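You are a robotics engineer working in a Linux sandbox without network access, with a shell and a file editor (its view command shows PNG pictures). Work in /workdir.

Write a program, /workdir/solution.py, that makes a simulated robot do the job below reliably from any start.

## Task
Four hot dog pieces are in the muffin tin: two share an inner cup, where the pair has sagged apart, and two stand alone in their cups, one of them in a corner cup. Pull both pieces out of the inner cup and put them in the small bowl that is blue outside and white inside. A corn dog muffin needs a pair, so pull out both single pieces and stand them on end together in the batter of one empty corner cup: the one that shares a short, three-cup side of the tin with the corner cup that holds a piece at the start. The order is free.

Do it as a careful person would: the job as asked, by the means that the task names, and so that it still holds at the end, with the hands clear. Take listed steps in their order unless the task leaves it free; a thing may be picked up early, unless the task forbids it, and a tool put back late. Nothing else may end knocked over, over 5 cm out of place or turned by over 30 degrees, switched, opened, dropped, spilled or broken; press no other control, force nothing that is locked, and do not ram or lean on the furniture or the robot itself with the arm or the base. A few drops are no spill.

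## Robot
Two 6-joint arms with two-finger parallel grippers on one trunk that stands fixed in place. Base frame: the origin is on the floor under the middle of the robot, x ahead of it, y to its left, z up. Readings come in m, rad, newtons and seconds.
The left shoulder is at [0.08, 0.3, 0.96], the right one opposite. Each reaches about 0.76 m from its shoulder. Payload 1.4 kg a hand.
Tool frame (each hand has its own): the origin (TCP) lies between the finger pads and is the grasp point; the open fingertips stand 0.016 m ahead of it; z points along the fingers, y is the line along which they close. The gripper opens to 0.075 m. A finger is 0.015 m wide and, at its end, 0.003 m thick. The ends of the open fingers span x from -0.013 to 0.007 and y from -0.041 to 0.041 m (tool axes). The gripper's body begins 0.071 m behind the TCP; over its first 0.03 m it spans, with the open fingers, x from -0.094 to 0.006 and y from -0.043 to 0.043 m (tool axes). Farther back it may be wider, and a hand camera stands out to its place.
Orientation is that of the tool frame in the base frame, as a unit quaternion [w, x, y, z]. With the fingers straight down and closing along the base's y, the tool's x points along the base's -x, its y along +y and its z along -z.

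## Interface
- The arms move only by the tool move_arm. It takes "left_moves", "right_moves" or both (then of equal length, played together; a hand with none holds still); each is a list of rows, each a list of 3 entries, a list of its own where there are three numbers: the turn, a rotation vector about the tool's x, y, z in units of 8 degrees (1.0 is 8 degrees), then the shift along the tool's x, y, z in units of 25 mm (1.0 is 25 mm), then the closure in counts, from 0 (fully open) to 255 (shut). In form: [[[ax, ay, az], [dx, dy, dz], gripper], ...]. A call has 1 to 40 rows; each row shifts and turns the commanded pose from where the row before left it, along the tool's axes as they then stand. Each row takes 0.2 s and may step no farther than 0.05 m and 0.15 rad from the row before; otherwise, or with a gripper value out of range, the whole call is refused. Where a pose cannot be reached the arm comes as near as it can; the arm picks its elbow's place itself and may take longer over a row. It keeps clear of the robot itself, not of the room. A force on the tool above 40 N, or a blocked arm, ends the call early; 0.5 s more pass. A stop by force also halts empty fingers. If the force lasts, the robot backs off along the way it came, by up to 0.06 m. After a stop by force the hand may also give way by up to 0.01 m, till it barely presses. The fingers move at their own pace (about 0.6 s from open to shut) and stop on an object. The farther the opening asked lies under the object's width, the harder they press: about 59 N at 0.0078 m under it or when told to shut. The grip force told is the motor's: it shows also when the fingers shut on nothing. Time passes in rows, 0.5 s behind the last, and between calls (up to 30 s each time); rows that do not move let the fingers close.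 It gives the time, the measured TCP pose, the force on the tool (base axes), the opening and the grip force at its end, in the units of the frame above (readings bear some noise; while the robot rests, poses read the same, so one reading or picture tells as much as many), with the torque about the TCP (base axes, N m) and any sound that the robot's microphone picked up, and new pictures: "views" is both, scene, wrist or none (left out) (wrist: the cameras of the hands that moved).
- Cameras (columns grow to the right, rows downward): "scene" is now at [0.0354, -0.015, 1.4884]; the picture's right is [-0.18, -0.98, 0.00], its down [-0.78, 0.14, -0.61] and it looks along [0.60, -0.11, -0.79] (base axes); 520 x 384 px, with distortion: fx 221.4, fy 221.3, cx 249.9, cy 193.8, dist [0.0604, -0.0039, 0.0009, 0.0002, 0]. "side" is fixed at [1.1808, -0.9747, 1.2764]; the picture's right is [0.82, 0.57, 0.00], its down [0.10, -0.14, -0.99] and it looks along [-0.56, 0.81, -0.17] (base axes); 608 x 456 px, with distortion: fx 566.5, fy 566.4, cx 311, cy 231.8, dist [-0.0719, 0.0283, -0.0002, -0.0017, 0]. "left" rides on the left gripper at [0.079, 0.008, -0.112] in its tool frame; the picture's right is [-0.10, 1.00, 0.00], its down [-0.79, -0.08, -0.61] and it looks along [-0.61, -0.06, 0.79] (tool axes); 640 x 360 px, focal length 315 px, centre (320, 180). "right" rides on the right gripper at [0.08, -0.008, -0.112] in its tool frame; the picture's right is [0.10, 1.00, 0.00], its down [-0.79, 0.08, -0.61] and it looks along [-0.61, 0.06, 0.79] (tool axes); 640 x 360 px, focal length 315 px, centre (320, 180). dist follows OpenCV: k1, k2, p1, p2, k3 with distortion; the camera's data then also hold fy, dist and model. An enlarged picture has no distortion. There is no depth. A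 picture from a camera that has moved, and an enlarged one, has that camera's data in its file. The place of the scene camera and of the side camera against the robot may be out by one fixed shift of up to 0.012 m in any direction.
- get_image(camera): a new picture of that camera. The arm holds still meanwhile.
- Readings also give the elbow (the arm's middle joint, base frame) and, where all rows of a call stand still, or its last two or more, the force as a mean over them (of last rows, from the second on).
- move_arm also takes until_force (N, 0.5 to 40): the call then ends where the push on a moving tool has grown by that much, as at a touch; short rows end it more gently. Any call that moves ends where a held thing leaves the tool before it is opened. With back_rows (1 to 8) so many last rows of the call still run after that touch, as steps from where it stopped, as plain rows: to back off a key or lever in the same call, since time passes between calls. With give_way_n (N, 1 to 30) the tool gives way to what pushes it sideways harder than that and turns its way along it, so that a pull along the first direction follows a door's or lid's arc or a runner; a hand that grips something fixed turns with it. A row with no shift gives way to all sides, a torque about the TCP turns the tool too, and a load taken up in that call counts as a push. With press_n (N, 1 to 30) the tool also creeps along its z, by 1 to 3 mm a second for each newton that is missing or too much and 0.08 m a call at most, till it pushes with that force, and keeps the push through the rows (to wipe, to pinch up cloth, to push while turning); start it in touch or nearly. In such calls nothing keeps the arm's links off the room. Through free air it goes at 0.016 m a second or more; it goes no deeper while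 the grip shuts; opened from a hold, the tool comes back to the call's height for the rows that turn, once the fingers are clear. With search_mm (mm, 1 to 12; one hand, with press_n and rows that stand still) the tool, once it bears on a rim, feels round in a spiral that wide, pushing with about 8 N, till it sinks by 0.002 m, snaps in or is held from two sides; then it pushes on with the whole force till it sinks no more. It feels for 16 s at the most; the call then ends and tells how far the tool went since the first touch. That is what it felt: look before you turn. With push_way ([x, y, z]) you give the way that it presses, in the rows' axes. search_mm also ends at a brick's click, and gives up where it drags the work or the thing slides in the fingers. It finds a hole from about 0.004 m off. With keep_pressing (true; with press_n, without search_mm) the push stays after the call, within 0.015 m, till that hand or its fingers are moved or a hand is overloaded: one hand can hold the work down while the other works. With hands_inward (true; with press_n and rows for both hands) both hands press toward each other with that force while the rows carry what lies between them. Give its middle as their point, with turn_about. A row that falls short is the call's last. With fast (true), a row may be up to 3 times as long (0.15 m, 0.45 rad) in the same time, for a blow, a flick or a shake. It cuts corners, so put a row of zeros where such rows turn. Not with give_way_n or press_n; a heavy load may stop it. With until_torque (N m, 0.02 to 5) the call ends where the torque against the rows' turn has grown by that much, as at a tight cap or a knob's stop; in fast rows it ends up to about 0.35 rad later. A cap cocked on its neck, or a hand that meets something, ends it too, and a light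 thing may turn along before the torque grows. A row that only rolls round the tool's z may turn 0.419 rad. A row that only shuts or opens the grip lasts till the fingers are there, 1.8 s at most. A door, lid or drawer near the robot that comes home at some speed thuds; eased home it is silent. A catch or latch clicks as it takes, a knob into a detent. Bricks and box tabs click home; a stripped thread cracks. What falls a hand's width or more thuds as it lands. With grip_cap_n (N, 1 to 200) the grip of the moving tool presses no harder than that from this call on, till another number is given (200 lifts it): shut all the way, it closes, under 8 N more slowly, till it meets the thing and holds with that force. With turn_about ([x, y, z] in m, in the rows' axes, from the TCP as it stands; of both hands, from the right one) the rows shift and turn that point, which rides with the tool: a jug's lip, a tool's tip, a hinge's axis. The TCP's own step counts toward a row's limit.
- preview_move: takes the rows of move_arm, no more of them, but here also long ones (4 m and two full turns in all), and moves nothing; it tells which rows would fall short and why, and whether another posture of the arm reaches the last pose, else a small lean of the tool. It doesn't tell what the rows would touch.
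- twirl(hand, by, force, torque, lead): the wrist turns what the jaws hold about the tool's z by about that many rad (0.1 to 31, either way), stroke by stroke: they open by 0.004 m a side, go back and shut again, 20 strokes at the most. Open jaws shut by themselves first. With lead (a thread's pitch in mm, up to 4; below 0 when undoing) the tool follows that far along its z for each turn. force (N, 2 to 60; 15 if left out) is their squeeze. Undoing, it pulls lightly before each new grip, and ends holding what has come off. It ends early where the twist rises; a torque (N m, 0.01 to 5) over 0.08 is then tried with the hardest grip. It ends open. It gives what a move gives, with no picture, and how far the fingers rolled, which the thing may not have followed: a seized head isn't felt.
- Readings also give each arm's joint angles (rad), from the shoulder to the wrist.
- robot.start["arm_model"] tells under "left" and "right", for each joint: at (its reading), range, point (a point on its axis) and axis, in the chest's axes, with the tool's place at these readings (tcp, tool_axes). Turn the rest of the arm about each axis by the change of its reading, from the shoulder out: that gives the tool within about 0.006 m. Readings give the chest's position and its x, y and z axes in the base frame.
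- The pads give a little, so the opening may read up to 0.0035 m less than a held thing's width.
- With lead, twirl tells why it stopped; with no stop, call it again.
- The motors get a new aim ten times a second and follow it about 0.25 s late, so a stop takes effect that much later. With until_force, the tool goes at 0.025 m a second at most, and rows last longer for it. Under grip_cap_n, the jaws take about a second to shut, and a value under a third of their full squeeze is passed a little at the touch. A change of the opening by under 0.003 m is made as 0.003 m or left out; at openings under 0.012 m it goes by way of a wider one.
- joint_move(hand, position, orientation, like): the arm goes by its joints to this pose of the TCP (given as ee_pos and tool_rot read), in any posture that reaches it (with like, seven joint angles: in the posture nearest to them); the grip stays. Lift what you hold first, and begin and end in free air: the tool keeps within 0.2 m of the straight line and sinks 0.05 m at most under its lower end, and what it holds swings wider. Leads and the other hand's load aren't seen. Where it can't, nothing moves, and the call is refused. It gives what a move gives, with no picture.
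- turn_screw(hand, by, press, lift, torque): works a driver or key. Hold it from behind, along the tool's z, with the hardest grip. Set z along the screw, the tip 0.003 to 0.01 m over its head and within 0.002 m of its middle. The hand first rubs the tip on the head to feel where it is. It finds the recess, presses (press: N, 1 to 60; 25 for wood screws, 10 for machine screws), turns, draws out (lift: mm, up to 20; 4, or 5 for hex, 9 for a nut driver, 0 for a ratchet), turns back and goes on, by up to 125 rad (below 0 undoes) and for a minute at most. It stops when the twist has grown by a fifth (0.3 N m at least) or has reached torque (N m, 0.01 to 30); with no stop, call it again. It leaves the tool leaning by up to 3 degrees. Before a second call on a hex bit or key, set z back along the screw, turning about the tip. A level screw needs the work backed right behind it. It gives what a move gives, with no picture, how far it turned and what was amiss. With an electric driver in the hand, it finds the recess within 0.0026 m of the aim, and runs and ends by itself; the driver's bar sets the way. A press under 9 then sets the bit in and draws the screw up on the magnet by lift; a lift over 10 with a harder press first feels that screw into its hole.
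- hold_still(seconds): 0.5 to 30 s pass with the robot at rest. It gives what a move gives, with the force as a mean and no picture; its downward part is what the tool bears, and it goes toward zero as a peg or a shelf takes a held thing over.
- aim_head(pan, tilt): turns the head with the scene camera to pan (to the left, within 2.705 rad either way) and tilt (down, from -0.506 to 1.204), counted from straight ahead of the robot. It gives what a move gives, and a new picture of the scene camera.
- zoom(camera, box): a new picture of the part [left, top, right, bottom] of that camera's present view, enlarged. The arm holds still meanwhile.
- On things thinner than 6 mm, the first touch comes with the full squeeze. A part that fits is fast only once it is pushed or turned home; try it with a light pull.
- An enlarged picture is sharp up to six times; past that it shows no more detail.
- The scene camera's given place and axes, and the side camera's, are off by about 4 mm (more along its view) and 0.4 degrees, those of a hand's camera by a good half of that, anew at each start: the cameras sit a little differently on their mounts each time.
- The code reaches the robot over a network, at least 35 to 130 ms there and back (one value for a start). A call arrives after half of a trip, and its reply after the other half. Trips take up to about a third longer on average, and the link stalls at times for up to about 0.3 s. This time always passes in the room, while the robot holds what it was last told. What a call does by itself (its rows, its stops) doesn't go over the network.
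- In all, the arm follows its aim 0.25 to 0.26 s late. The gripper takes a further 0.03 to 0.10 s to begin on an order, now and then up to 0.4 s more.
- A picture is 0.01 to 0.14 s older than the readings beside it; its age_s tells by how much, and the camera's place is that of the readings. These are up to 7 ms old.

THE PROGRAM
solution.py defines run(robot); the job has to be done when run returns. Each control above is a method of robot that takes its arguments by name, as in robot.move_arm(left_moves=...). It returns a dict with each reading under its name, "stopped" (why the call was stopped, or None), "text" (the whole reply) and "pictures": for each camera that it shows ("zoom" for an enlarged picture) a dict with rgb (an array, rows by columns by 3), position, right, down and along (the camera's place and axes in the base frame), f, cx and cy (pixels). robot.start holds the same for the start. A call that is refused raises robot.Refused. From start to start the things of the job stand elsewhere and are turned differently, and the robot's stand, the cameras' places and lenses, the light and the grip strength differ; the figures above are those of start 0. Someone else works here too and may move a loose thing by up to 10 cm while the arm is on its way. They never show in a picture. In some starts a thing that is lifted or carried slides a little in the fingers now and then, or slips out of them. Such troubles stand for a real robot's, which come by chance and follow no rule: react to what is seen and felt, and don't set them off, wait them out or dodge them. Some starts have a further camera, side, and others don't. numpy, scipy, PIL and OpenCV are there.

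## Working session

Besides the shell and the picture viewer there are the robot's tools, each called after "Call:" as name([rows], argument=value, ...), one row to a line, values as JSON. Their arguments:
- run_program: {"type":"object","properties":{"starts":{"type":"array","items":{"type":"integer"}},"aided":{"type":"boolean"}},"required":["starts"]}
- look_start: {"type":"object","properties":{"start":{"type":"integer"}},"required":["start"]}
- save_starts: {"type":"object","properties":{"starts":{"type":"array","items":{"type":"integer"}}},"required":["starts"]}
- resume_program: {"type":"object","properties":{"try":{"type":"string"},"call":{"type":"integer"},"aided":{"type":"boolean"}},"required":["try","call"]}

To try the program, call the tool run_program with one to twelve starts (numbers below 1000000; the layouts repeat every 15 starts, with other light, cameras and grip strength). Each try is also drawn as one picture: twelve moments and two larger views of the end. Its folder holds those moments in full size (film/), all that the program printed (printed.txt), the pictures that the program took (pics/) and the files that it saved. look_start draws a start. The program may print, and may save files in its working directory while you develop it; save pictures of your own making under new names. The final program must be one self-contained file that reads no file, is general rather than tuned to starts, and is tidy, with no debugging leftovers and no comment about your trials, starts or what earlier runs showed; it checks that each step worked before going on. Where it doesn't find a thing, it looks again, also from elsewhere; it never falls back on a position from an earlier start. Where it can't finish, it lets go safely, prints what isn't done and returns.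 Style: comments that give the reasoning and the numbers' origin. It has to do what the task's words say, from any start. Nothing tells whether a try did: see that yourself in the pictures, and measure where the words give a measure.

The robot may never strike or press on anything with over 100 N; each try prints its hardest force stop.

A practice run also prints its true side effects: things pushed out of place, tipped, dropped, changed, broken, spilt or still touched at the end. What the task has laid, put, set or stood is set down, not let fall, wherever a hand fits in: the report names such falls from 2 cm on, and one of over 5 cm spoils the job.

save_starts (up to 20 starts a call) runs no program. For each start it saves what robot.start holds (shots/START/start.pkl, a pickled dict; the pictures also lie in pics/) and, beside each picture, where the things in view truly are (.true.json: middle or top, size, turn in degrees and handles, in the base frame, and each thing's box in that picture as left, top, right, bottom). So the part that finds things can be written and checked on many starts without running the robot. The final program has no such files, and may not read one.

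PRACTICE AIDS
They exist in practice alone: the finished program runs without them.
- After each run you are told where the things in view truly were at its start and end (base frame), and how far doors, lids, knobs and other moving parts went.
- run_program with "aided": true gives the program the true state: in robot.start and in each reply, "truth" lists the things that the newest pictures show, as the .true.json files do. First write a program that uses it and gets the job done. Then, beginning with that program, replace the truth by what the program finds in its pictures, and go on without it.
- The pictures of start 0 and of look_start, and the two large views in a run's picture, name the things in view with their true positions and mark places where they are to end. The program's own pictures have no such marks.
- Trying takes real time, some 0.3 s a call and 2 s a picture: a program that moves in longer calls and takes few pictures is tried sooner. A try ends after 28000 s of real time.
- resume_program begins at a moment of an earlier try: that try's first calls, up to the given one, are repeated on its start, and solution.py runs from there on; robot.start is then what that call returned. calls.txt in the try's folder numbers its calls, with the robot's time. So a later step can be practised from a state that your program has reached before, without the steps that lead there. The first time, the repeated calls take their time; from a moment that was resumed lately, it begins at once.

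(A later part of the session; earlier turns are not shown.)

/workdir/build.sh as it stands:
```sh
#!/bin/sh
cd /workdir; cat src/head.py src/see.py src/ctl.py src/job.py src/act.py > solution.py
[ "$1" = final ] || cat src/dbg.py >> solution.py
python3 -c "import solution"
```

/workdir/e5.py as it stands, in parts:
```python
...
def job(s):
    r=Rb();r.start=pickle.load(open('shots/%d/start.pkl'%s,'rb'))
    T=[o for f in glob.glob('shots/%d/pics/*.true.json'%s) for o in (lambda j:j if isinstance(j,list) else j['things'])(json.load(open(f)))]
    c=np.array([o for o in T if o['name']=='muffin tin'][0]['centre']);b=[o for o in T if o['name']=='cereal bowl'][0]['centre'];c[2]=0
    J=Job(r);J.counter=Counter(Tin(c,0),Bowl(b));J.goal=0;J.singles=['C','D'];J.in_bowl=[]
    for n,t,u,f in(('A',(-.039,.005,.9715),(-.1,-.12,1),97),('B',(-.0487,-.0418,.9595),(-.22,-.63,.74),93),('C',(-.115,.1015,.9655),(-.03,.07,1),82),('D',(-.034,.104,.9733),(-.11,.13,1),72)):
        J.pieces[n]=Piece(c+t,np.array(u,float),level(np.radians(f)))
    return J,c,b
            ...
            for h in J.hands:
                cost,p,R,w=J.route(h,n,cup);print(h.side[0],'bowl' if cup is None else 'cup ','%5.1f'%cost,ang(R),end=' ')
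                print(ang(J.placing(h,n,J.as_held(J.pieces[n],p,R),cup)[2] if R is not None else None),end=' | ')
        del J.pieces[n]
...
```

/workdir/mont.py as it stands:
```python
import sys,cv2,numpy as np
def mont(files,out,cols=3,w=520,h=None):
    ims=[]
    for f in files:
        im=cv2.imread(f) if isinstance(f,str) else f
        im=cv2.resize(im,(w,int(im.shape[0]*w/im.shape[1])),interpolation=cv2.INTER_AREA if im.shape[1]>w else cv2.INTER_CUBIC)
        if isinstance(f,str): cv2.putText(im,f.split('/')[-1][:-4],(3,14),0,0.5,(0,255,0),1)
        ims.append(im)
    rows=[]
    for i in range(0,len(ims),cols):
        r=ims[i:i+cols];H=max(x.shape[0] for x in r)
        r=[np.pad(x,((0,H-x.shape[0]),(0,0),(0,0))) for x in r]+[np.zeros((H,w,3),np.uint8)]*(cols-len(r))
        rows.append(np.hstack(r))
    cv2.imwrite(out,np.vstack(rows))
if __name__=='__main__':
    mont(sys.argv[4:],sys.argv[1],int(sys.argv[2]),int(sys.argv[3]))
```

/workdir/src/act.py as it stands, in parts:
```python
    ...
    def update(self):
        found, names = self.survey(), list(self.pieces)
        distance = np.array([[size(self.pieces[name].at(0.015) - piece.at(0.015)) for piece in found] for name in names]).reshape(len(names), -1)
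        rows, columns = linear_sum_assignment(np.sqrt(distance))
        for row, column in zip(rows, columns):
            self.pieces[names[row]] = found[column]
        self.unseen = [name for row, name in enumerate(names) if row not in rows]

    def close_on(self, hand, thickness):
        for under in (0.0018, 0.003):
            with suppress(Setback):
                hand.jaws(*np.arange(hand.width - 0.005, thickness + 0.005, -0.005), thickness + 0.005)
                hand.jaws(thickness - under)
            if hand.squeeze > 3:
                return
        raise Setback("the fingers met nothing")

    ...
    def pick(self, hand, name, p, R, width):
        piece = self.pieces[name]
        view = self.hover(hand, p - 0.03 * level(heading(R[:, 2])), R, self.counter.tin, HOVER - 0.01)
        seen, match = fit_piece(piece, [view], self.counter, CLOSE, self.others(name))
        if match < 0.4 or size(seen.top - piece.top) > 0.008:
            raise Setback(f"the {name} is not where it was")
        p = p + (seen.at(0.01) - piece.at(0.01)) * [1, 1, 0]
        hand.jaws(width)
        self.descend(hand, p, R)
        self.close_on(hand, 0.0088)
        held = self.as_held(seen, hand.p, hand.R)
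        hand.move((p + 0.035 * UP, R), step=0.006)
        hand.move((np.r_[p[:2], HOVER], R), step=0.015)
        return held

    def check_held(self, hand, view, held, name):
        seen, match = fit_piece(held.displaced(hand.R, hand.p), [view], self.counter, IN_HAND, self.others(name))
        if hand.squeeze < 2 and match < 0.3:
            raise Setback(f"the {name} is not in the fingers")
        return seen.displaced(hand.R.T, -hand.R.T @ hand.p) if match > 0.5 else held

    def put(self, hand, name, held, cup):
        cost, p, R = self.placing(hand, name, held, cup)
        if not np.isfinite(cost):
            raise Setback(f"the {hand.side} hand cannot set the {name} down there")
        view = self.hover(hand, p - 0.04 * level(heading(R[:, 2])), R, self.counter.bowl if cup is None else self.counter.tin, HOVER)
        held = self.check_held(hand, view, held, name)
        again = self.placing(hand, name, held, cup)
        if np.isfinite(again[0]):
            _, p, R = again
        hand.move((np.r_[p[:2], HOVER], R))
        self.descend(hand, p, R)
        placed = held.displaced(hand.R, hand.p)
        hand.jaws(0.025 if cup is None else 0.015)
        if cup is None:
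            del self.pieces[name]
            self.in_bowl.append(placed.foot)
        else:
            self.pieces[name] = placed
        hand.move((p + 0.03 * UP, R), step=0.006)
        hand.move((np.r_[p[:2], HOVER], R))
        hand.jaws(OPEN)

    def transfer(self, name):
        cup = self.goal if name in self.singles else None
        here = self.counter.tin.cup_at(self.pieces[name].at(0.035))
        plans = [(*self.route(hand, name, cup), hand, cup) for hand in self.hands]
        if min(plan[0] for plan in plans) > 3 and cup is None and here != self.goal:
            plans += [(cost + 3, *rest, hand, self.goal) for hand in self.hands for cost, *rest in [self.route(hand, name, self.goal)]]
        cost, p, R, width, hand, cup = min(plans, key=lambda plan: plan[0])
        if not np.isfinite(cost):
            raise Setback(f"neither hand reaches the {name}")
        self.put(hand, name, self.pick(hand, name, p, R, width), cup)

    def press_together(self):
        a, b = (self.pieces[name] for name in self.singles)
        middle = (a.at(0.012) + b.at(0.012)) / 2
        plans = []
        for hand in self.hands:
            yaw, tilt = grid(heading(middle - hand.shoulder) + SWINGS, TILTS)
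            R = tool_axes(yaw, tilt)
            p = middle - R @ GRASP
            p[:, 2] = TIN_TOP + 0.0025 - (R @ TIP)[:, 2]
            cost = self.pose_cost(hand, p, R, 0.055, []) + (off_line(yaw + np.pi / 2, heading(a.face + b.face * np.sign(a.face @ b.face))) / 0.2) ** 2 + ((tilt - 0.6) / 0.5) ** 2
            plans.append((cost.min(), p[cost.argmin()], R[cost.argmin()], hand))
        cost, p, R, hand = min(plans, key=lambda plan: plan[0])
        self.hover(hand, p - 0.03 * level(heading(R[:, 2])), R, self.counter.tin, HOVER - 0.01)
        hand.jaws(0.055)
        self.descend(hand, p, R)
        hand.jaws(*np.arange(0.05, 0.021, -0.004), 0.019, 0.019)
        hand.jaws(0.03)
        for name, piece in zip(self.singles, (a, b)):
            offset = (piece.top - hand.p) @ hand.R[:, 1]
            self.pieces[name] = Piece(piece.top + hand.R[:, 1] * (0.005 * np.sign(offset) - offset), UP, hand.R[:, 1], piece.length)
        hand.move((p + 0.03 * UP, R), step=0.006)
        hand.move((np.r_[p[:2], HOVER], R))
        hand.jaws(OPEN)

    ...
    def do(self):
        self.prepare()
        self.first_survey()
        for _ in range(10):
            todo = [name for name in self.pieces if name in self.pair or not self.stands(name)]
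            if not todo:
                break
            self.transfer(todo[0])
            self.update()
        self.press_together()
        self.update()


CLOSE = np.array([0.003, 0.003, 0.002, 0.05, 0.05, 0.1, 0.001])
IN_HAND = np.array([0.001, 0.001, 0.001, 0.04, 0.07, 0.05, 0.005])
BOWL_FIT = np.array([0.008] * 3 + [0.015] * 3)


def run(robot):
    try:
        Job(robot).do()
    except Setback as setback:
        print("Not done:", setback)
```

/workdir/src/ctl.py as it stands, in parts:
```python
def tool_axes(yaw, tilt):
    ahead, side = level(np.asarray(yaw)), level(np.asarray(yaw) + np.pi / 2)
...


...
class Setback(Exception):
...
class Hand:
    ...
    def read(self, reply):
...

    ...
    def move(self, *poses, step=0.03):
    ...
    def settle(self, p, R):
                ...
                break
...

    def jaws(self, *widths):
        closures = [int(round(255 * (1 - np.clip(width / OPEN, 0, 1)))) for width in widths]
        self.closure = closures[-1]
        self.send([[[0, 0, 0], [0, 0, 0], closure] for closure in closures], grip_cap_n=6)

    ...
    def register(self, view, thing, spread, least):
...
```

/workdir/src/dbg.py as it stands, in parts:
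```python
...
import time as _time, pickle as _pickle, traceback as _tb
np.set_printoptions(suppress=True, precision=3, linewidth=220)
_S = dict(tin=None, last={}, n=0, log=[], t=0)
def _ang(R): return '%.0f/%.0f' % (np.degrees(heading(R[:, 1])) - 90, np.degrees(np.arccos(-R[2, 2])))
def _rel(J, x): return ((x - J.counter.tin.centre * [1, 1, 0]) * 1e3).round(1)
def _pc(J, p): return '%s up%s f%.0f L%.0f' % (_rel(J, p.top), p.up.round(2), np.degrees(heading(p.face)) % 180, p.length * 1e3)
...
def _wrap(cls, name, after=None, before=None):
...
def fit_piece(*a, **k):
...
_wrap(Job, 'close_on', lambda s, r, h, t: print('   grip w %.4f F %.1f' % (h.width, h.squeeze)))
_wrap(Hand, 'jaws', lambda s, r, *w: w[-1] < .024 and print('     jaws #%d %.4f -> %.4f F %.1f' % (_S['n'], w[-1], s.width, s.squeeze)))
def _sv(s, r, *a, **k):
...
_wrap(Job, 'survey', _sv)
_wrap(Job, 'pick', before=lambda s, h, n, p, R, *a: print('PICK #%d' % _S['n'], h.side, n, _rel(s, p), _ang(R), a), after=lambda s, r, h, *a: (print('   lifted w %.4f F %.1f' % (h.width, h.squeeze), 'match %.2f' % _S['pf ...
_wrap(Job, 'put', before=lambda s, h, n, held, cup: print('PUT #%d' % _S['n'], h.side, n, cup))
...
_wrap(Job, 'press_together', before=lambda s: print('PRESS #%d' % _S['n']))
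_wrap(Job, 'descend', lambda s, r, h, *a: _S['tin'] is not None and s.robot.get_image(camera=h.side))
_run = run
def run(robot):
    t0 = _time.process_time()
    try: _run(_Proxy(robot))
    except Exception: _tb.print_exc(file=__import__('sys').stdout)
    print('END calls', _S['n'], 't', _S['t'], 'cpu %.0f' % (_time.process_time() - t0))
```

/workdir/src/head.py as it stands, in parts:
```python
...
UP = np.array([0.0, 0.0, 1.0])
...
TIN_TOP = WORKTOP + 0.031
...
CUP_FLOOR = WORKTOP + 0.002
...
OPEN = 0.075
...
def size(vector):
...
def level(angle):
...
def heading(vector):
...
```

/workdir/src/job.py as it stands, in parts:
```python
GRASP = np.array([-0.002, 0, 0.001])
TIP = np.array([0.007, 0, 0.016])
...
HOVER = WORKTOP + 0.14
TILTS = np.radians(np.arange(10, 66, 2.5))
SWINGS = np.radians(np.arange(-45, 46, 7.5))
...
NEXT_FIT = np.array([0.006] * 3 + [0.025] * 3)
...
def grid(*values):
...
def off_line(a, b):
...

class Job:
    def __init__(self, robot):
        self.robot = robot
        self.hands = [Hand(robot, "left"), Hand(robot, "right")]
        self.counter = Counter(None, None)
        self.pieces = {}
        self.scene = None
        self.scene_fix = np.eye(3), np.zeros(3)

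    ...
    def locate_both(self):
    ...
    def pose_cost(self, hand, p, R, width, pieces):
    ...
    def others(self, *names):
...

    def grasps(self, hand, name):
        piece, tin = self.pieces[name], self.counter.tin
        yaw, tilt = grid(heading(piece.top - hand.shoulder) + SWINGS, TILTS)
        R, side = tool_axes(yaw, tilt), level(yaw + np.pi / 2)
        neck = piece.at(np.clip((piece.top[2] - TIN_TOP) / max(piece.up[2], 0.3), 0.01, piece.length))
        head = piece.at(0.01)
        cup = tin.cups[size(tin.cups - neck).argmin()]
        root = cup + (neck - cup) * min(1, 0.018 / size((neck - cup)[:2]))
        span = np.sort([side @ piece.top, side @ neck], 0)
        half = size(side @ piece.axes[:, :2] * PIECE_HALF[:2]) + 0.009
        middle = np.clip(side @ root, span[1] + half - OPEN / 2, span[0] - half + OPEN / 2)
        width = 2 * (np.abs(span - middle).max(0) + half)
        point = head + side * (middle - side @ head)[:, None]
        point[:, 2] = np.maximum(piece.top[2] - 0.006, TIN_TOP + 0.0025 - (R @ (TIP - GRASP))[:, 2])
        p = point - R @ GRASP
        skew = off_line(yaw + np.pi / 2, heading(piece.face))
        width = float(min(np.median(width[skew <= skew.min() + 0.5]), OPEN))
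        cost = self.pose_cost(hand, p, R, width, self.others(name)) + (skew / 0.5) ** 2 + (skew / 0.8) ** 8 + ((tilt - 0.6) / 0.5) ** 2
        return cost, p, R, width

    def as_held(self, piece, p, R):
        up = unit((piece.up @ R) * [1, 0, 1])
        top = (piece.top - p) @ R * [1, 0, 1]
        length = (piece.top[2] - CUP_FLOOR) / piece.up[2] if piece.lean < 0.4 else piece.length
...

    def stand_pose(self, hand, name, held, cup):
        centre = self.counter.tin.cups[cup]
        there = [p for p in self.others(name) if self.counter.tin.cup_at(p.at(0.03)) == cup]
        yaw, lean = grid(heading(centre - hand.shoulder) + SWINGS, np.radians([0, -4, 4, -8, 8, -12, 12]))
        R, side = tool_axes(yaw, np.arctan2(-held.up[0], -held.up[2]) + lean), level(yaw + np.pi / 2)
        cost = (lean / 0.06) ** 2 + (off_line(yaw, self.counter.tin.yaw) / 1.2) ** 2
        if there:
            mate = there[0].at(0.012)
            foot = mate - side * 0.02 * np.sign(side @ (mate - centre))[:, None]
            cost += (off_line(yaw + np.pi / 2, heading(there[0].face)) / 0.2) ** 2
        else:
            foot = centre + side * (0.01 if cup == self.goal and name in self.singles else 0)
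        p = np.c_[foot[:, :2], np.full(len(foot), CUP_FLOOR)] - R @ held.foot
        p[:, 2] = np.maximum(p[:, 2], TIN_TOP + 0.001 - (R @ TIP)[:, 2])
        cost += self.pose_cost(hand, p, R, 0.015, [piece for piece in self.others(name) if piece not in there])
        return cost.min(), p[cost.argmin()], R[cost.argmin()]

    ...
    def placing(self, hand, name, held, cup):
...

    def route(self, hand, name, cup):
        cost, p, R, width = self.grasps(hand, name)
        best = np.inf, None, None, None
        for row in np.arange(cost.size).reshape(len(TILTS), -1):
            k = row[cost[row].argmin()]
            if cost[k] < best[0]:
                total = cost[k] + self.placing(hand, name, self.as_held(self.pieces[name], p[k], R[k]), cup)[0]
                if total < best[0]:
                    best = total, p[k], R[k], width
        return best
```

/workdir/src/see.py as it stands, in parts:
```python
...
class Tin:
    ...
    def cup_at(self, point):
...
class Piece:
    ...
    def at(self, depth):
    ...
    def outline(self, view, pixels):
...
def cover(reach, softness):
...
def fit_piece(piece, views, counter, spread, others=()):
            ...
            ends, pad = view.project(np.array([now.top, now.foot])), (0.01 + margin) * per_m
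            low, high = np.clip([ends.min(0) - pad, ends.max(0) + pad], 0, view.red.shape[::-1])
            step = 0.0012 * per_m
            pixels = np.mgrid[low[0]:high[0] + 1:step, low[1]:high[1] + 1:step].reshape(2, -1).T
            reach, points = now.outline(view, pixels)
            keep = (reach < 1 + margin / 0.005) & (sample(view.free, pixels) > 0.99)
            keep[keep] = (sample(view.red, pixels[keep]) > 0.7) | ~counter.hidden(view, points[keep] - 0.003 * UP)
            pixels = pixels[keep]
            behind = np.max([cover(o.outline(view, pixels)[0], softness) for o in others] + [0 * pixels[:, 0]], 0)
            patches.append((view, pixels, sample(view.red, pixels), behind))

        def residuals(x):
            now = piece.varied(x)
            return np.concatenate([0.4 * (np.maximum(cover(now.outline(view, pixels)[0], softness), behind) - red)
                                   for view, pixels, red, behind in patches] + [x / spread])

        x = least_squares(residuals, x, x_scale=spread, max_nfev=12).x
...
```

```bash
cd /workdir && for s in 0 3 6 12; do stat -c '%y %n' runs/010_start$s/solution.py runs/010_start$s/pics/00[1-4]*.png runs/010_start$s/film.png | sed -n '1p;2p;$p'; ls runs/010_start$s/pics/*.png | wc -l; done; grep -n -A32 'PICK.*sagging' runs/010_start12/printed.txt | cut -c1-150; grep -h 'jaws.*0.0070' runs/010*/printed.txt
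```

```text
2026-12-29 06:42:13.655539236 +0000 runs/010_start0/solution.py
1970-01-01 00:00:00.000000000 +0000 runs/010_start0/pics/003_left.png
1970-01-01 00:00:00.000000000 +0000 runs/010_start0/film.png
14
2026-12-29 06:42:13.583983240 +0000 runs/010_start3/solution.py
1970-01-01 00:00:00.000000000 +0000 runs/010_start3/pics/003_left.png
1970-01-01 00:00:00.000000000 +0000 runs/010_start3/film.png
15
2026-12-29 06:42:15.423375535 +0000 runs/010_start6/solution.py
1970-01-01 00:00:00.000000000 +0000 runs/010_start6/pics/003_left.png
1970-01-01 00:00:00.000000000 +0000 runs/010_start6/film.png
32
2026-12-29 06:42:13.994912356 +0000 runs/010_start12/solution.py
1970-01-01 00:00:00.000000000 +0000 runs/010_start12/pics/003_left.png
1970-01-01 00:00:00.000000000 +0000 runs/010_start12/film.png
54
43:PICK #53 right sagging piece of the pair [-51.4 -19.  960. ] 8/43 (0.07325065779241309,)
44-   reg right Tin True q0.69 d[ 0.3 -1.4 -0.9] r[-1.5 -0.6  0. ] shift [-1.8 -1.7  7.2] mnt [-2.4  3.3  2.5] 8/42
45-   at#62 right [ 0.618 -0.119  0.96 ] 8/43 err [-1.1 -0.1 -2.5] [-0.3  0.6  0.3] q4 0.88 F [-0.7, 0.4, -1.5]
46-      > hotB [-50. -19. 945.] yaw 165.0 tilt 27 [0.918, 0.971]
47-     jaws #64 0.0138 -> 0.0138 F 0.1
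48-      > hotB [-53. -20. 943.] yaw -172.0 tilt 33 [0.917, 0.969]
49-     jaws #65 0.0070 -> 0.0077 F 23.7
50-   grip w 0.0077 F 23.7
51-      > hotB [-54. -21. 977.] yaw -172.0 tilt 33 [0.951, 1.003]
52-      > hotB [ -48.  -19. 1033.] yaw -173.0 tilt 38 [1.008, 1.059]
53-   lifted w 0.0077 F 23.8 match 0.96 [-48.8 -41.4 960.2] up[-0.22 -0.62  0.75] f95 L56
54-PUT #68 right sagging piece of the pair None
55-      > hotB [ -92. -266. 1035.] yaw 153.0 tilt 31 [1.009, 1.061]
56-   reg right Bowl True q0.87 d[-1.4  3.7  2.2] r[-0.2  0.5  0. ] shift [-0.4 -5.4  5.1] mnt [-2.4  3.3  2.5] -25/40
57-   held F 23.8 match 0.00 foot [19.9  0.  53. ] -> [19.9  0.  53. ] world mid [ -81.4 -271.8 1022. ] lean 20
58-      > hotB [ -51. -281. 1038.] yaw 153.0 tilt 35 [1.013, 1.064]
59-      > hotB [ -56. -282.  986.] yaw 154.0 tilt 30 [0.96, 1.012]
60-      > hotB [ -57. -283.  965.] yaw 154.0 tilt 30 [0.939, 0.991]
61-      > hotB [ -57. -283.  957.] yaw 154.0 tilt 30 [0.931, 0.983]
62-   at#77 right [ 0.617 -0.384  0.974] -26/40 err [-0.7 -0.4 -1.3] [-0.1  0.3  0.2] q4 0.89 F [5.0, 0.3, 0.6]
63-      > hotA [ -49. -319.  947.] yaw -6.0 tilt 1 [0.918, 0.976]
64-      > hotB [ -55. -303.  923.] yaw 110.0 tilt 90 [0.918, 0.927]
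65-   reg left Tin True q0.80 d[-0.8 -0.4  0.4] r[-0.1  0.3 -0.2] shift [-2.2 -3.4  5. ] mnt [-1.8 -0.4  0.7] -50/40
66-   reg right Tin True q0.69 d[ 1.2 -3.2 -2.8] r[ 1.5  0.9 -0.3] shift [-1.6 -2.2  7.8] mnt [-3.3  2.4  3.4] 50/40
67- survey #91 t=148 [ 0.669 -0.1  ] -0.3 [ 0.627 -0.405]
68-      [-117.9   99.9  967. ] up[-0.12 -0.02  0.99] f99 L56
69-      [-36.8 103.5 974.8] up[-0.18  0.13  0.97] f76 L56
70-PICK #91 right shorter single piece [-118.8   99.8  960.5] 9/40 (0.030073708653273492,)
71-   reg right Tin True q0.71 d[ 1.2 -3.   2.7] r[-1.5 -0.1  0. ] shift [-2.8  0.8  5.2] mnt [-2.5  3.4  2.9] 9/40
72-   at#98 right [0.551 0.001 0.961] 9/40 err [-0.5  0.9 -0.2] [-0.1  0.1  0.1] q4 0.77 F [8.2, 5.5, 1.3]
73-     jaws #100 0.0138 -> 0.0139 F 0.0
74-      > hotC [-116.  101.  939.] yaw 9.0 tilt 1 [0.912, 0.967]
75-     jaws #101 0.0070 -> 0.0083 F 6.6
     jaws #28 0.0070 -> 0.0068 F 50.2
     jaws #28 0.0070 -> 0.0080 F 21.6
     jaws #65 0.0070 -> 0.0077 F 23.7
     jaws #101 0.0070 -> 0.0083 F 6.6
     jaws #134 0.0070 -> 0.0077 F 28.2
     jaws #29 0.0070 -> 0.0073 F 51.1
     jaws #26 0.0070 -> 0.0087 F 4.4
     jaws #61 0.0070 -> 0.0087 F 5.1
     jaws #97 0.0070 -> 0.0065 F 0.2
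```

View /workdir/runs/010_start12/film.png

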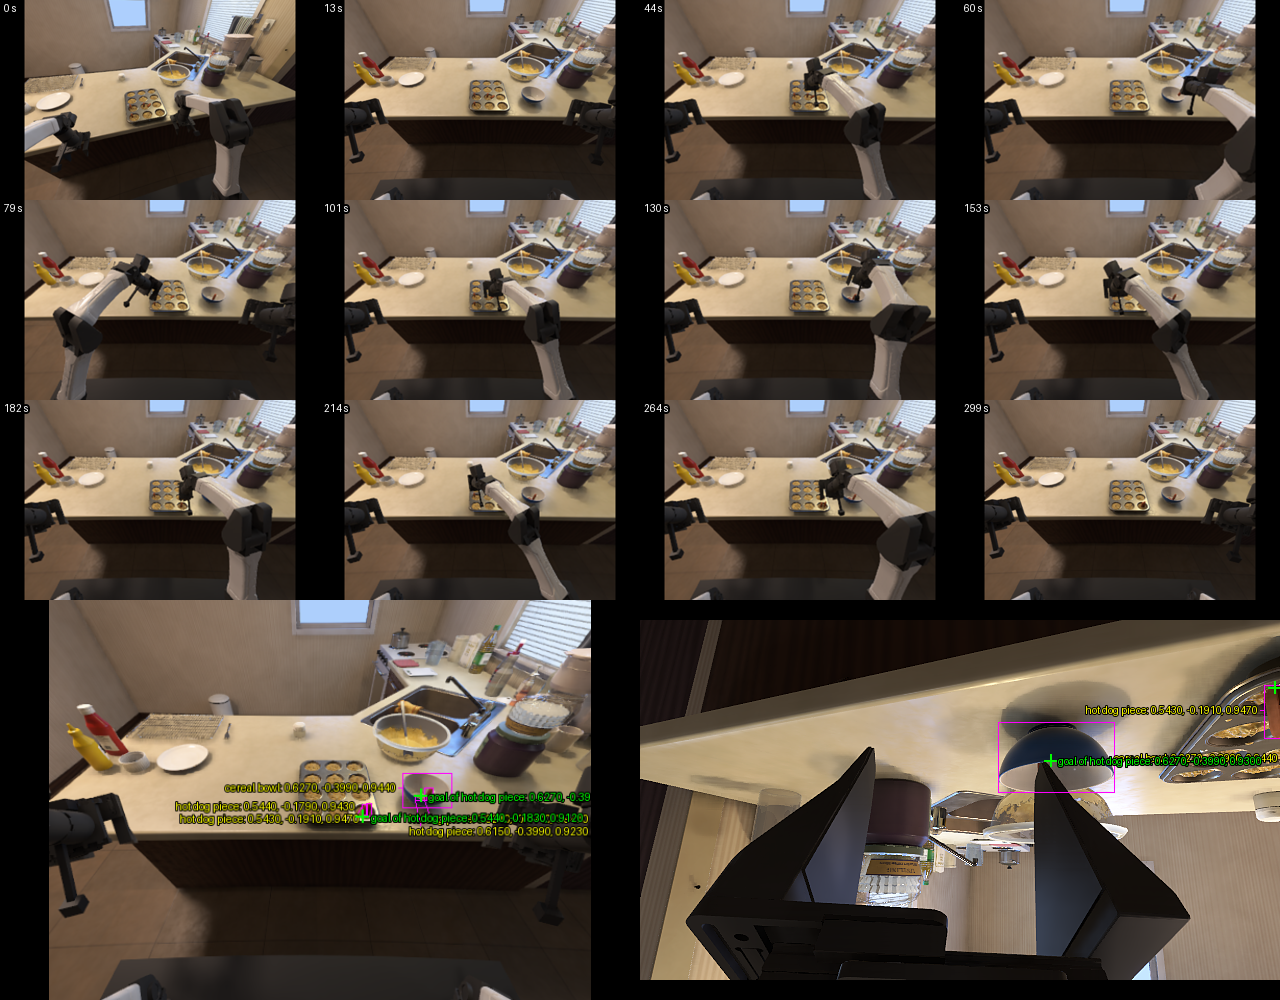

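```bash
cd /workdir && ls runs/010_start12/pics/*right.png | tr '\n' ' '; ls runs/010_start6/pics/*right.png | tr '\n' ' '; python3 - <<'E'
import cv2,glob
from mont import mont
fs=sorted(glob.glob('runs/010_start12/pics/*right.png'))
fs=[f for f in fs if 52<=int(f.split('/')[-1][:3])<=80 or 133<int(f.split('/')[-1][:3])<147]+sorted(glob.glob('runs/010_start6/pics/*right.png'))[-2:]
ims=[]
for f in fs:
    im=cv2.imread(f)[0:220,160:480];im=cv2.resize(im,None,fx=1.25,fy=1.25);cv2.putText(im,f[5:].replace('/pics',''),(3,14),0,.5,(0,255,0));ims.append(im)
mont(ims,'my/r.png',4,400)
E
```

```text
runs/010_start12/pics/000_right.png runs/010_start12/pics/007_right.png runs/010_start12/pics/017_right.png runs/010_start12/pics/022_right.png runs/010_start12/pics/032_right.png runs/010_start12/pics/038_right.png runs/010_start12/pics/040_right.png runs/010_start12/pics/049_right.png runs/010_start12/pics/064_right.png runs/010_start12/pics/068_right.png runs/010_start12/pics/077_right.png runs/010_start12/pics/083_right.png runs/010_start12/pics/086_right.png runs/010_start12/pics/095_right.png runs/010_start12/pics/109_right.png runs/010_start12/pics/114_right.png runs/010_start12/pics/121_right.png runs/010_start12/pics/126_right.png runs/010_start12/pics/129_right.png runs/010_start12/pics/135_right.png runs/010_start12/pics/149_right.png runs/010_start12/pics/153_right.png runs/010_start12/pics/159_right.png runs/010_start12/pics/164_right.png runs/010_start12/pics/167_right.png runs/010_start12/pics/173_right.png runs/010_start12/pics/187_right.png runs/010_start12/pics/191_right.png runs/010_start12/pics/196_right.png runs/010_start12/pics/211_right.png runs/010_start6/pics/000_right.png runs/010_start6/pics/007_right.png runs/010_start6/pics/018_right.png runs/010_start6/pics/060_right.png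 runs/010_start6/pics/064_right.png runs/010_start6/pics/073_right.png runs/010_start6/pics/079_right.png runs/010_start6/pics/082_right.png runs/010_start6/pics/089_right.png runs/010_start6/pics/103_right.png runs/010_start6/pics/107_right.png runs/010_start6/pics/117_right.png 
```

View /workdir/my/r.png

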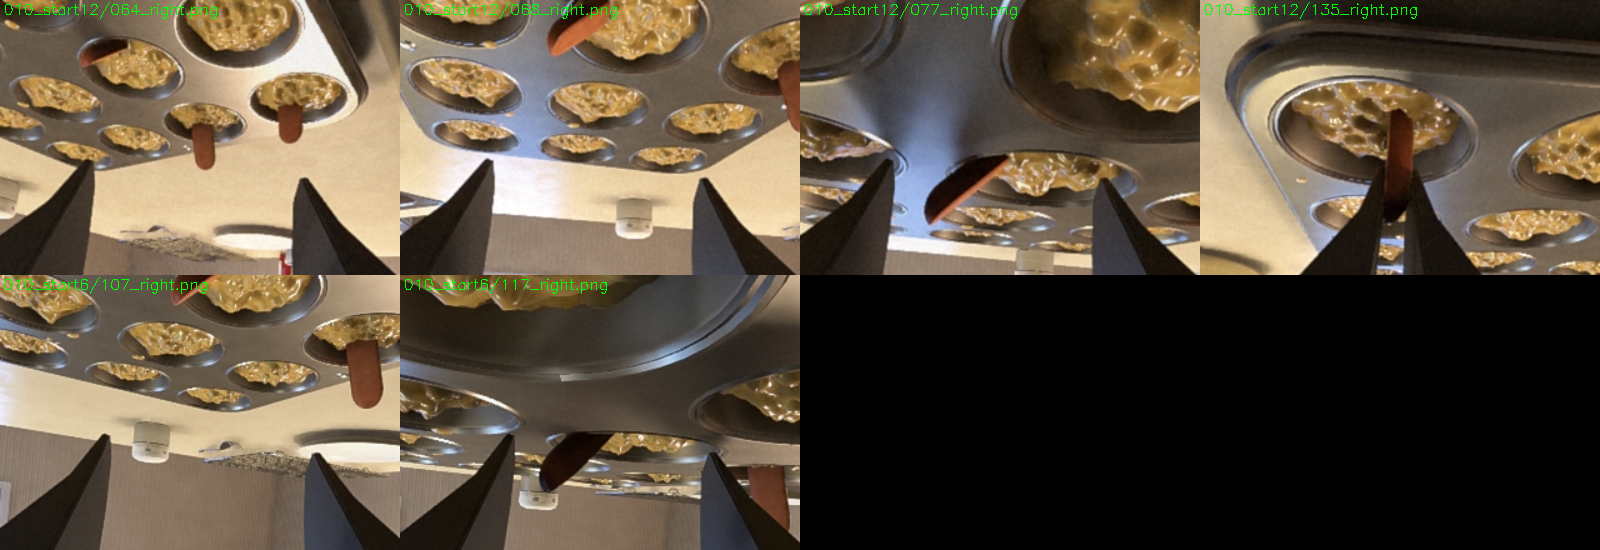

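```bash
cd /workdir && python3 - <<'E'
import cv2,glob
from mont import mont
fs=['runs/010_start12/pics/%03d_right.png'%n for n in(38,40,49,83,86,95,129,167)]
ims=[]
for f in fs:
    im=cv2.imread(f)[0:220,160:480];im=cv2.resize(im,None,fx=1.25,fy=1.25);cv2.putText(im,f[5:].replace('/pics',''),(3,14),0,.5,(0,255,0));ims.append(im)
mont(ims,'my/r.png',4,400)
E
```

```text
(no output)
```

View /workdir/my/r.png

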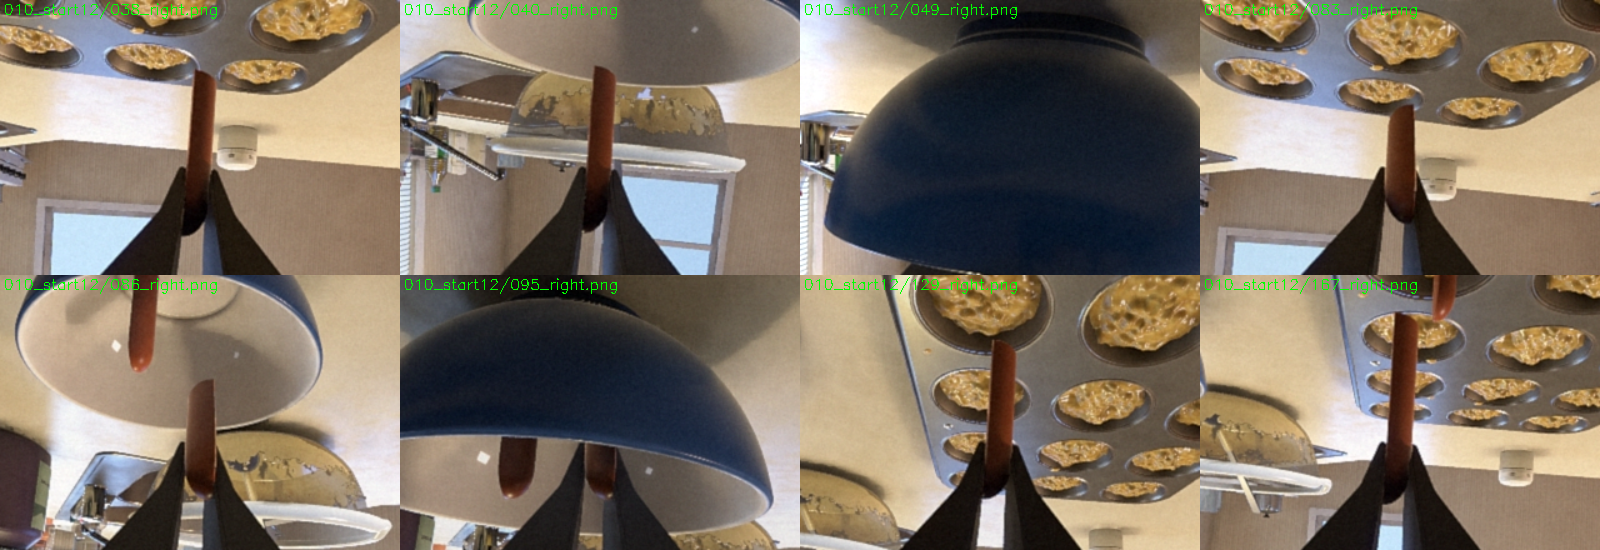

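```bash
cd /workdir && python3 - <<'E'
import cv2,glob,numpy as np
for f in sorted(glob.glob('runs/010_start12/pics/*right.png'))[1:20]:
    rgb=cv2.imread(f)[...,::-1].astype(np.float32)
    r,g,b=np.moveaxis(np.log(cv2.GaussianBlur(rgb,(0,0),.7)+10),-1,0);red=(r-g)-.35*np.maximum(g-b,0)
    print(f[-13:],'med %.2f'%np.median(red[g>np.median(g)]),'piece %.2f'%np.median(red[100:130,316:324]),np.median(rgb[100:130,316:324].reshape(-1,3),0),'finger',np.median(rgb[200:215,285:300].reshape(-1,3),0))
E
```

```text
007_right.png med 0.04 piece 0.03 [230. 209. 178.] finger [123. 114. 120.]
017_right.png med 0.06 piece 0.36 [120.  69.  41.] finger [174. 153. 127.]
022_right.png med 0.05 piece 0.05 [119. 115. 119.] finger [155. 145. 145.]
032_right.png med 0.07 piece 0.34 [41.5 20.   8. ] finger [164. 153. 150.]
038_right.png med 0.05 piece 0.47 [64. 30. 16.] finger [31. 23. 16.]
040_right.png med 0.04 piece 0.49 [72. 33. 16.] finger [32. 27. 22.]
049_right.png med 0.05 piece -0.27 [18. 27. 41.] finger [18. 27. 44.]
064_right.png med 0.07 piece 0.39 [117.  63.  37.] finger [126. 107.  91.]
068_right.png med 0.04 piece 0.07 [112. 100.  86.] finger [154. 134. 115.]
077_right.png med 0.07 piece 0.07 [79.5 71.  63. ] finger [153. 134. 114.]
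083_right.png med 0.05 piece 0.41 [78.5 38.  18. ] finger [30. 21. 14.]
086_right.png med 0.04 piece 0.32 [80. 50. 37.] finger [32. 27. 21.]
095_right.png med 0.04 piece -0.26 [23. 33. 50.] finger [29. 26. 26.]
109_right.png med 0.07 piece 0.05 [223. 195. 153.] finger [131. 110.  94.]
114_right.png med 0.05 piece 0.07 [119.5 106.   94. ] finger [164. 142. 121.]
121_right.png med 0.06 piece 0.28 [35. 15.  6.] finger [115.  63.  45.]
126_right.png med 0.05 piece 0.47 [59. 26. 12.] finger [24. 18. 12.]
129_right.png med 0.04 piece 0.50 [71. 30. 13.] finger [21. 16. 14.]
135_right.png med 0.05 piece 0.49 [70.5 29.  11. ] finger [26. 21. 16.]
```

```bash
cd /workdir
python3 - <<'E'
s=open('/workdir/src/ctl.py').read()
s=s.replace("for closure in closures], grip_cap_n=6)","for closure in closures])")
open('/workdir/src/ctl.py','w').write(s)

s=open('/workdir/src/see.py').read()
s=s.replace("""            behind = np.max([cover(o.outline(view, pixels)[0], softness) for o in others] + [0 * pixels[:, 0]], 0)""",
"""            behind = np.zeros(len(pixels))
            for other in others:
                if (other.middle - view.p) @ view.R[:, 2] > 0.06:
                    behind = np.maximum(behind, cover(other.outline(view, pixels)[0], softness))""")
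open('/workdir/src/see.py','w').write(s)

s=open('/workdir/src/job.py').read()
a=s.index("    def grasps(");b=s.index("    def stand_pose")
s=s[:a]+'''    def grasps(self, hand, name):
        piece, tin = self.pieces[name], self.counter.tin
        yaw, tilt = grid(heading(piece.top - hand.shoulder) + SWINGS, TILTS)
        R = tool_axes(yaw, tilt)
        skew = off_line(yaw + np.pi / 2, heading(piece.face))
        if piece.lean < 0.45:
            point, sweep, upright, width = piece.at(0.012), np.zeros(3), piece, 0.034
        else:
            cup = tin.cups[size(tin.cups - piece.at(0.035)).argmin()]
            root = (piece.at(0.048) - cup) * [1, 1, 0]
            root = cup + root * min(1, 0.012 / size(root))
            point, width = piece.at(0.011), 0.048
            sweep = (root - point) * [1, 1, 0]
            upright = Piece(np.r_[root[:2], CUP_FLOOR + 0.052], UP, piece.face, 0.052)
            skew = np.maximum(skew, 1.5 * off_line(yaw + np.pi / 2, heading(piece.up)))
        p = point - R @ GRASP
        p[:, 2] = np.maximum(piece.top[2] - 0.006 - (R @ GRASP)[:, 2], TIN_TOP + 0.0025 - (R @ TIP)[:, 2])
        cost = self.pose_cost(hand, p, R, width, self.others(name)) + (skew / 0.5) ** 2 + (skew / 0.8) ** 8 + ((tilt - 0.6) / 0.5) ** 2
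        if sweep.any():
            cost += self.pose_cost(hand, p + sweep, R, width, self.others(name))
        return cost, [Grasp(hand, *pose, width, sweep, upright) for pose in zip(p, R)]

'''+s[b:]
s=s.replace('''class Job:''','''class Grasp:
    def __init__(self, hand, p, R, width, sweep, piece):
        self.hand, self.p, self.R, self.width, self.sweep, self.piece = hand, p, R, width, sweep, piece

    def held(self):
        piece, R = self.piece, self.R
        length = np.clip((piece.top[2] - CUP_FLOOR) / piece.up[2], 0.045, 0.068)
        return Piece((piece.top - self.p - self.sweep) @ R * [1, 0, 1], piece.up @ R * [1, 0, 1], np.array([0.0, 1, 0]), length)


class Job:''')
a=s.index("    def route(")
s=s[:a]+'''    def route(self, hand, name, cup):
        cost, grasps = self.grasps(hand, name)
        best = np.inf, None
        for row in np.arange(cost.size).reshape(len(TILTS), -1):
            k = row[cost[row].argmin()]
            if cost[k] < best[0]:
                total = cost[k] + self.placing(hand, name, grasps[k].held(), cup)[0]
                if total < best[0]:
                    best = total, grasps[k]
        return best
'''
s=s.replace("np.radians([0, -4, 4, -8, 8, -12, 12])","np.radians([0, -4, 4, -8, 8, -14, 14, -22, 22])")
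open('/workdir/src/job.py','w').write(s)

s=open('/workdir/src/act.py').read()
a=s.index("    def close_on");b=s.index("    def check_held")
s=s[:a]+'''    def check(self):
        scene, self.bowl_view = self.locate_both()
        self.views = [scene]
        for name, piece in self.pieces.items():
            seen, match = fit_piece(piece, [scene], self.counter, CLOSE, self.others(name))
            if match < 0.6 or size(seen.top - piece.top) > 0.005:
                return self.update()
            self.pieces[name] = seen

    def close_on(self, hand, thickness):
        for under in (0.0007, 0.0009, 0.0012, 0.0016, 0.0022):
            with suppress(Setback):
                hand.jaws(*np.arange(hand.width - 0.005, thickness + 0.004, -0.005), thickness + 0.004)
                hand.jaws(thickness - under)
            if hand.squeeze > 3:
                return
        raise Setback("the fingers met nothing")

    def hover(self, hand, p, R, thing, back, height):
        hand.move((np.r_[p[:2], height] - back * level(heading(R[:, 2])), R))
        view = hand.view()
        if not hand.register(view, thing, NEXT_FIT if thing is self.counter.tin else BOWL_FIT, 0.45):
            raise Setback("things are not where they were")
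        return view

    def descend(self, hand, p, R):
        hand.move((p + 0.04 * UP, R))
        hand.move((p + 0.012 * UP, R), step=0.008)
        hand.move((p, R), step=0.004)
        hand.settle(p, R)

    def pick(self, name, grasp):
        piece, hand, R = self.pieces[name], grasp.hand, grasp.R
        view = self.hover(hand, grasp.p, R, self.counter.tin, 0.05, grasp.p[2] + 0.065)
        seen, match = fit_piece(piece, [view, self.views[0]], self.counter, CLOSE, self.others(name))
        if match < 0.5 or size(seen.top - piece.top) > 0.008:
            raise Setback(f"the {name} is not where it was")
        p = grasp.p + (seen.at(0.01) - piece.at(0.01)) * [1, 1, 0]
        hand.jaws(grasp.width)
        self.descend(hand, p, R)
        if grasp.sweep.any():
            p = p + grasp.sweep
            hand.move((p, R), step=0.004)
        self.close_on(hand, 0.0088)
        hand.move((p + 0.035 * UP, R), step=0.006)
        hand.move((np.r_[p[:2], HOVER], R), step=0.015)
        return grasp.held()

'''+s[b:]
s=s.replace("""        view = self.hover(hand, p - 0.04 * level(heading(R[:, 2])), R, self.counter.bowl if cup is None else self.counter.tin, HOVER)
""","""        view = self.hover(hand, p, R, *((self.counter.bowl, 0.08) if cup is None else (self.counter.tin, 0.05)), HOVER)
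""")
s=s.replace("self.hover(hand, p - 0.03 * level(heading(R[:, 2])), R, self.counter.tin, HOVER - 0.01)","self.hover(hand, p, R, self.counter.tin, 0.05, p[2] + 0.065)")
a=s.index("        plans = [(*self.route");b=s.index("    def press_together")
s=s[:a]+'''        plans = [(*self.route(hand, name, cup), cup) for hand in self.hands]
        if min(plan[0] for plan in plans) > 3 and cup is None and here != self.goal:
            plans += [(cost + 3, grasp, self.goal) for cost, grasp in (self.route(hand, name, self.goal) for hand in self.hands)]
        cost, grasp, cup = min(plans, key=lambda plan: plan[0])
        if grasp is None:
            raise Setback(f"neither hand reaches the {name}")
        self.put(grasp.hand, name, self.pick(name, grasp), cup)

'''+s[b:]
s=s.replace("""            self.transfer(todo[0])
            self.update()
""","""            try:
                self.transfer(todo[0])
                self.check()
            except Setback as setback:
                print("Setback:", setback)
                for hand in self.hands:
                    hand.jaws(OPEN)
                self.update()
                if self.unseen or any(piece.lean > 1.1 for piece in self.pieces.values()):
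                    raise Setback("lost")
""")
s=s.replace("IN_HAND = np.array([0.001, 0.001, 0.001, 0.04, 0.07, 0.05, 0.005])","IN_HAND = np.array([0.002, 0.002, 0.002, 0.04, 0.12, 0.05, 0.003])")
open('/workdir/src/act.py','w').write(s)
s=open('/workdir/src/dbg.py').read()
s=s.replace("before=lambda s, h, n, p, R, *a: print('PICK #%d' % _S['n'], h.side, n, _rel(s, p), _ang(R), a), after=lambda s, r, h, *a: (print('   lifted w %.4f F %.1f' % (h.width, h.squeeze), 'match %.2f' % _S['pf'][1], _pc(s, _S['pf'][0])), _S['tin'] is not None and s.robot.get_image(camera=h.side)))",
"before=lambda s, n, g: print('PICK #%d' % _S['n'], g.hand.side, n, _rel(s, g.p), _ang(g.R), g.width, g.sweep), after=lambda s, r, n, g: print('   lifted w %.4f F %.1f' % (g.hand.width, g.hand.squeeze), 'match %.2f' % _S['pf'][1], _pc(s, _S['pf'][0])))")
s=s.replace("_wrap(Job, 'descend', lambda s, r, h, *a: _S['tin'] is not None and s.robot.get_image(camera=h.side))\n","_wrap(Job, 'check', lambda s, r: print(' checked #%d t=%.0f' % (_S['n'], _S['t']), s.counter.bowl.centre[:2], *['\\n      ' + _pc(s, p) for p in s.pieces.values() if s.counter.tin.cup_at(p.middle) == s.goal]))\n")
s=s.replace("w[-1] < .024 and print","w[-1] < .012 and print")
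s=s.replace("    print('END calls'","    print('END calls'").replace("def run(robot):\n    t0 =","def run(robot):\n    t0 =")
s=s.replace("    print('END calls', _S['n'], 't', _S['t'], 'cpu %.0f' % (_time.process_time() - t0))","    print('END calls', _S['n'], 't', _S['t'], 'cpu %.0f' % (_time.process_time() - t0))\n    open('log.txt', 'w').write(_buf.getvalue())\n    _bp(*[l for l in _buf.getvalue().split('\\n') if l.startswith(('Setback', 'Not done', 'END', 'Trace', '   !!')) or 'Error' in l][-8:], sep='\\n')")
s=s.replace("np.set_printoptions(","import io as _io, builtins as _b\n_buf = _io.StringIO(); _bp = _b.print\ndef print(*a, **k): _bp(*a, file=_buf, **k)\nnp.set_printoptions(")
s=s.replace("_tb.print_exc(file=__import__('sys').stdout)","_tb.print_exc(file=_buf)")
open('/workdir/src/dbg.py','w').write(s)
s=open('/workdir/e5.py').read()
s=s.replace("cost,p,R,w=J.route(h,n,cup)","cost,g=J.route(h,n,cup);R=g and g.R").replace("J.as_held(J.pieces[n],p,R)","g.held()")
open('/workdir/e5.py','w').write(s)
E
./build.sh; python3 e5.py | grep -v '^    [ACD]'
```

```text
0 [0.735 0.15 ] [0.604, -0.172] 
    B l bowl   inf    -       -    | r bowl   inf    -       -    | l cup    6.9  -10/52   -1/52 | r cup    inf    -       -    | 
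1 [0.598 0.15 ] [0.518, -0.202] 
    B l bowl   0.9   -6/30  -48/55 | r bowl   inf    -       -    | l cup    0.7   -6/35    0/35 | r cup    inf    -       -    | 
2 [0.72  0.133] [0.624, -0.147] 
    B l bowl   inf    -       -    | r bowl   inf    -       -    | l cup    4.4  -11/50   -3/50 | r cup    inf    -       -    | 
3 [0.624 0.05 ] [0.464, -0.208] 
    B l bowl   0.9   -7/43  -52/55 | r bowl   4.4    8/50  -17/55 | l cup    0.8   -7/43   -0/43 | r cup    4.2    8/50    1/50 | 
4 [0.619 0.05 ] [0.556, -0.256] 
    B l bowl   inf    -       -    | r bowl   3.9    1/50  -25/55 | l cup    0.8   -7/43   -0/42 | r cup    3.6    1/50    1/50 | 
5 [0.67  0.093] [0.594, -0.211] 
    B l bowl   inf    -       -    | r bowl   inf    -       -    | l cup    1.1   -9/48   -1/48 | r cup    inf    -       -    | 
6 [0.625 0.1  ] [0.655, -0.218] 
    B l bowl   inf    -       -    | r bowl  17.8   20/52   38/55 | l cup    0.8   -3/40   -3/40 | r cup   17.4   20/52   -2/52 | 
7 [0.72  0.189] [0.676, -0.149] 
    B l bowl   inf    -       -    | r bowl   inf    -       -    | l cup    2.1   -7/48    2/48 | r cup    inf    -       -    | 
8 [0.67  0.081] [0.591, -0.232] 
    B l bowl   inf    -       -    | r bowl   inf    -       -    | l cup    1.1  -10/48   -2/48 | r cup    inf    -       -    | 
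9 [0.67  0.043] [0.568, -0.251] 
    B l bowl   inf    -       -    | r bowl  46.4   28/52  -39/55 | l cup    2.7  -13/50    2/50 | r cup   46.0   28/52   -2/52 | 
10 [ 0.67  -0.056] [0.536, -0.358] 
    B l bowl   inf    -       -    | r bowl   1.7   -3/48  -52/55 | l cup    inf    -       -    | r cup    1.5   -3/48    3/48 | 
11 [0.67  0.148] [0.599, -0.207] 
    B l bowl   inf    -       -    | r bowl   inf    -       -    | l cup    0.7   -4/43    4/43 | r cup    inf    -       -    | 
12 [ 0.67  -0.097] [0.627, -0.399] 
    B l bowl   inf    -       -    | r bowl   1.1   -6/48  -25/55 | l cup    inf    -       -    | r cup    0.9   -6/48   -2/48 | 
13 [0.673 0.15 ] [0.538, -0.195] 
    B l bowl   5.9   -4/52  -46/60 | r bowl   inf    -       -    | l cup    0.8   -4/43   -3/43 | r cup    inf    -       -    | 
14 [0.622 0.1  ] [0.616, -0.196] 
    B l bowl   inf    -       -    | r bowl  17.4   20/52  -34/55 | l cup    0.8   -3/38   -3/38 | r cup   17.0   20/52   -2/52 | 
```

```bash
cd /workdir && ./build.sh; ls runs | tail -5; wc -l solution.py
```

```text
009_start0
010_start0
010_start12
010_start3
010_start6
1076 solution.py
```

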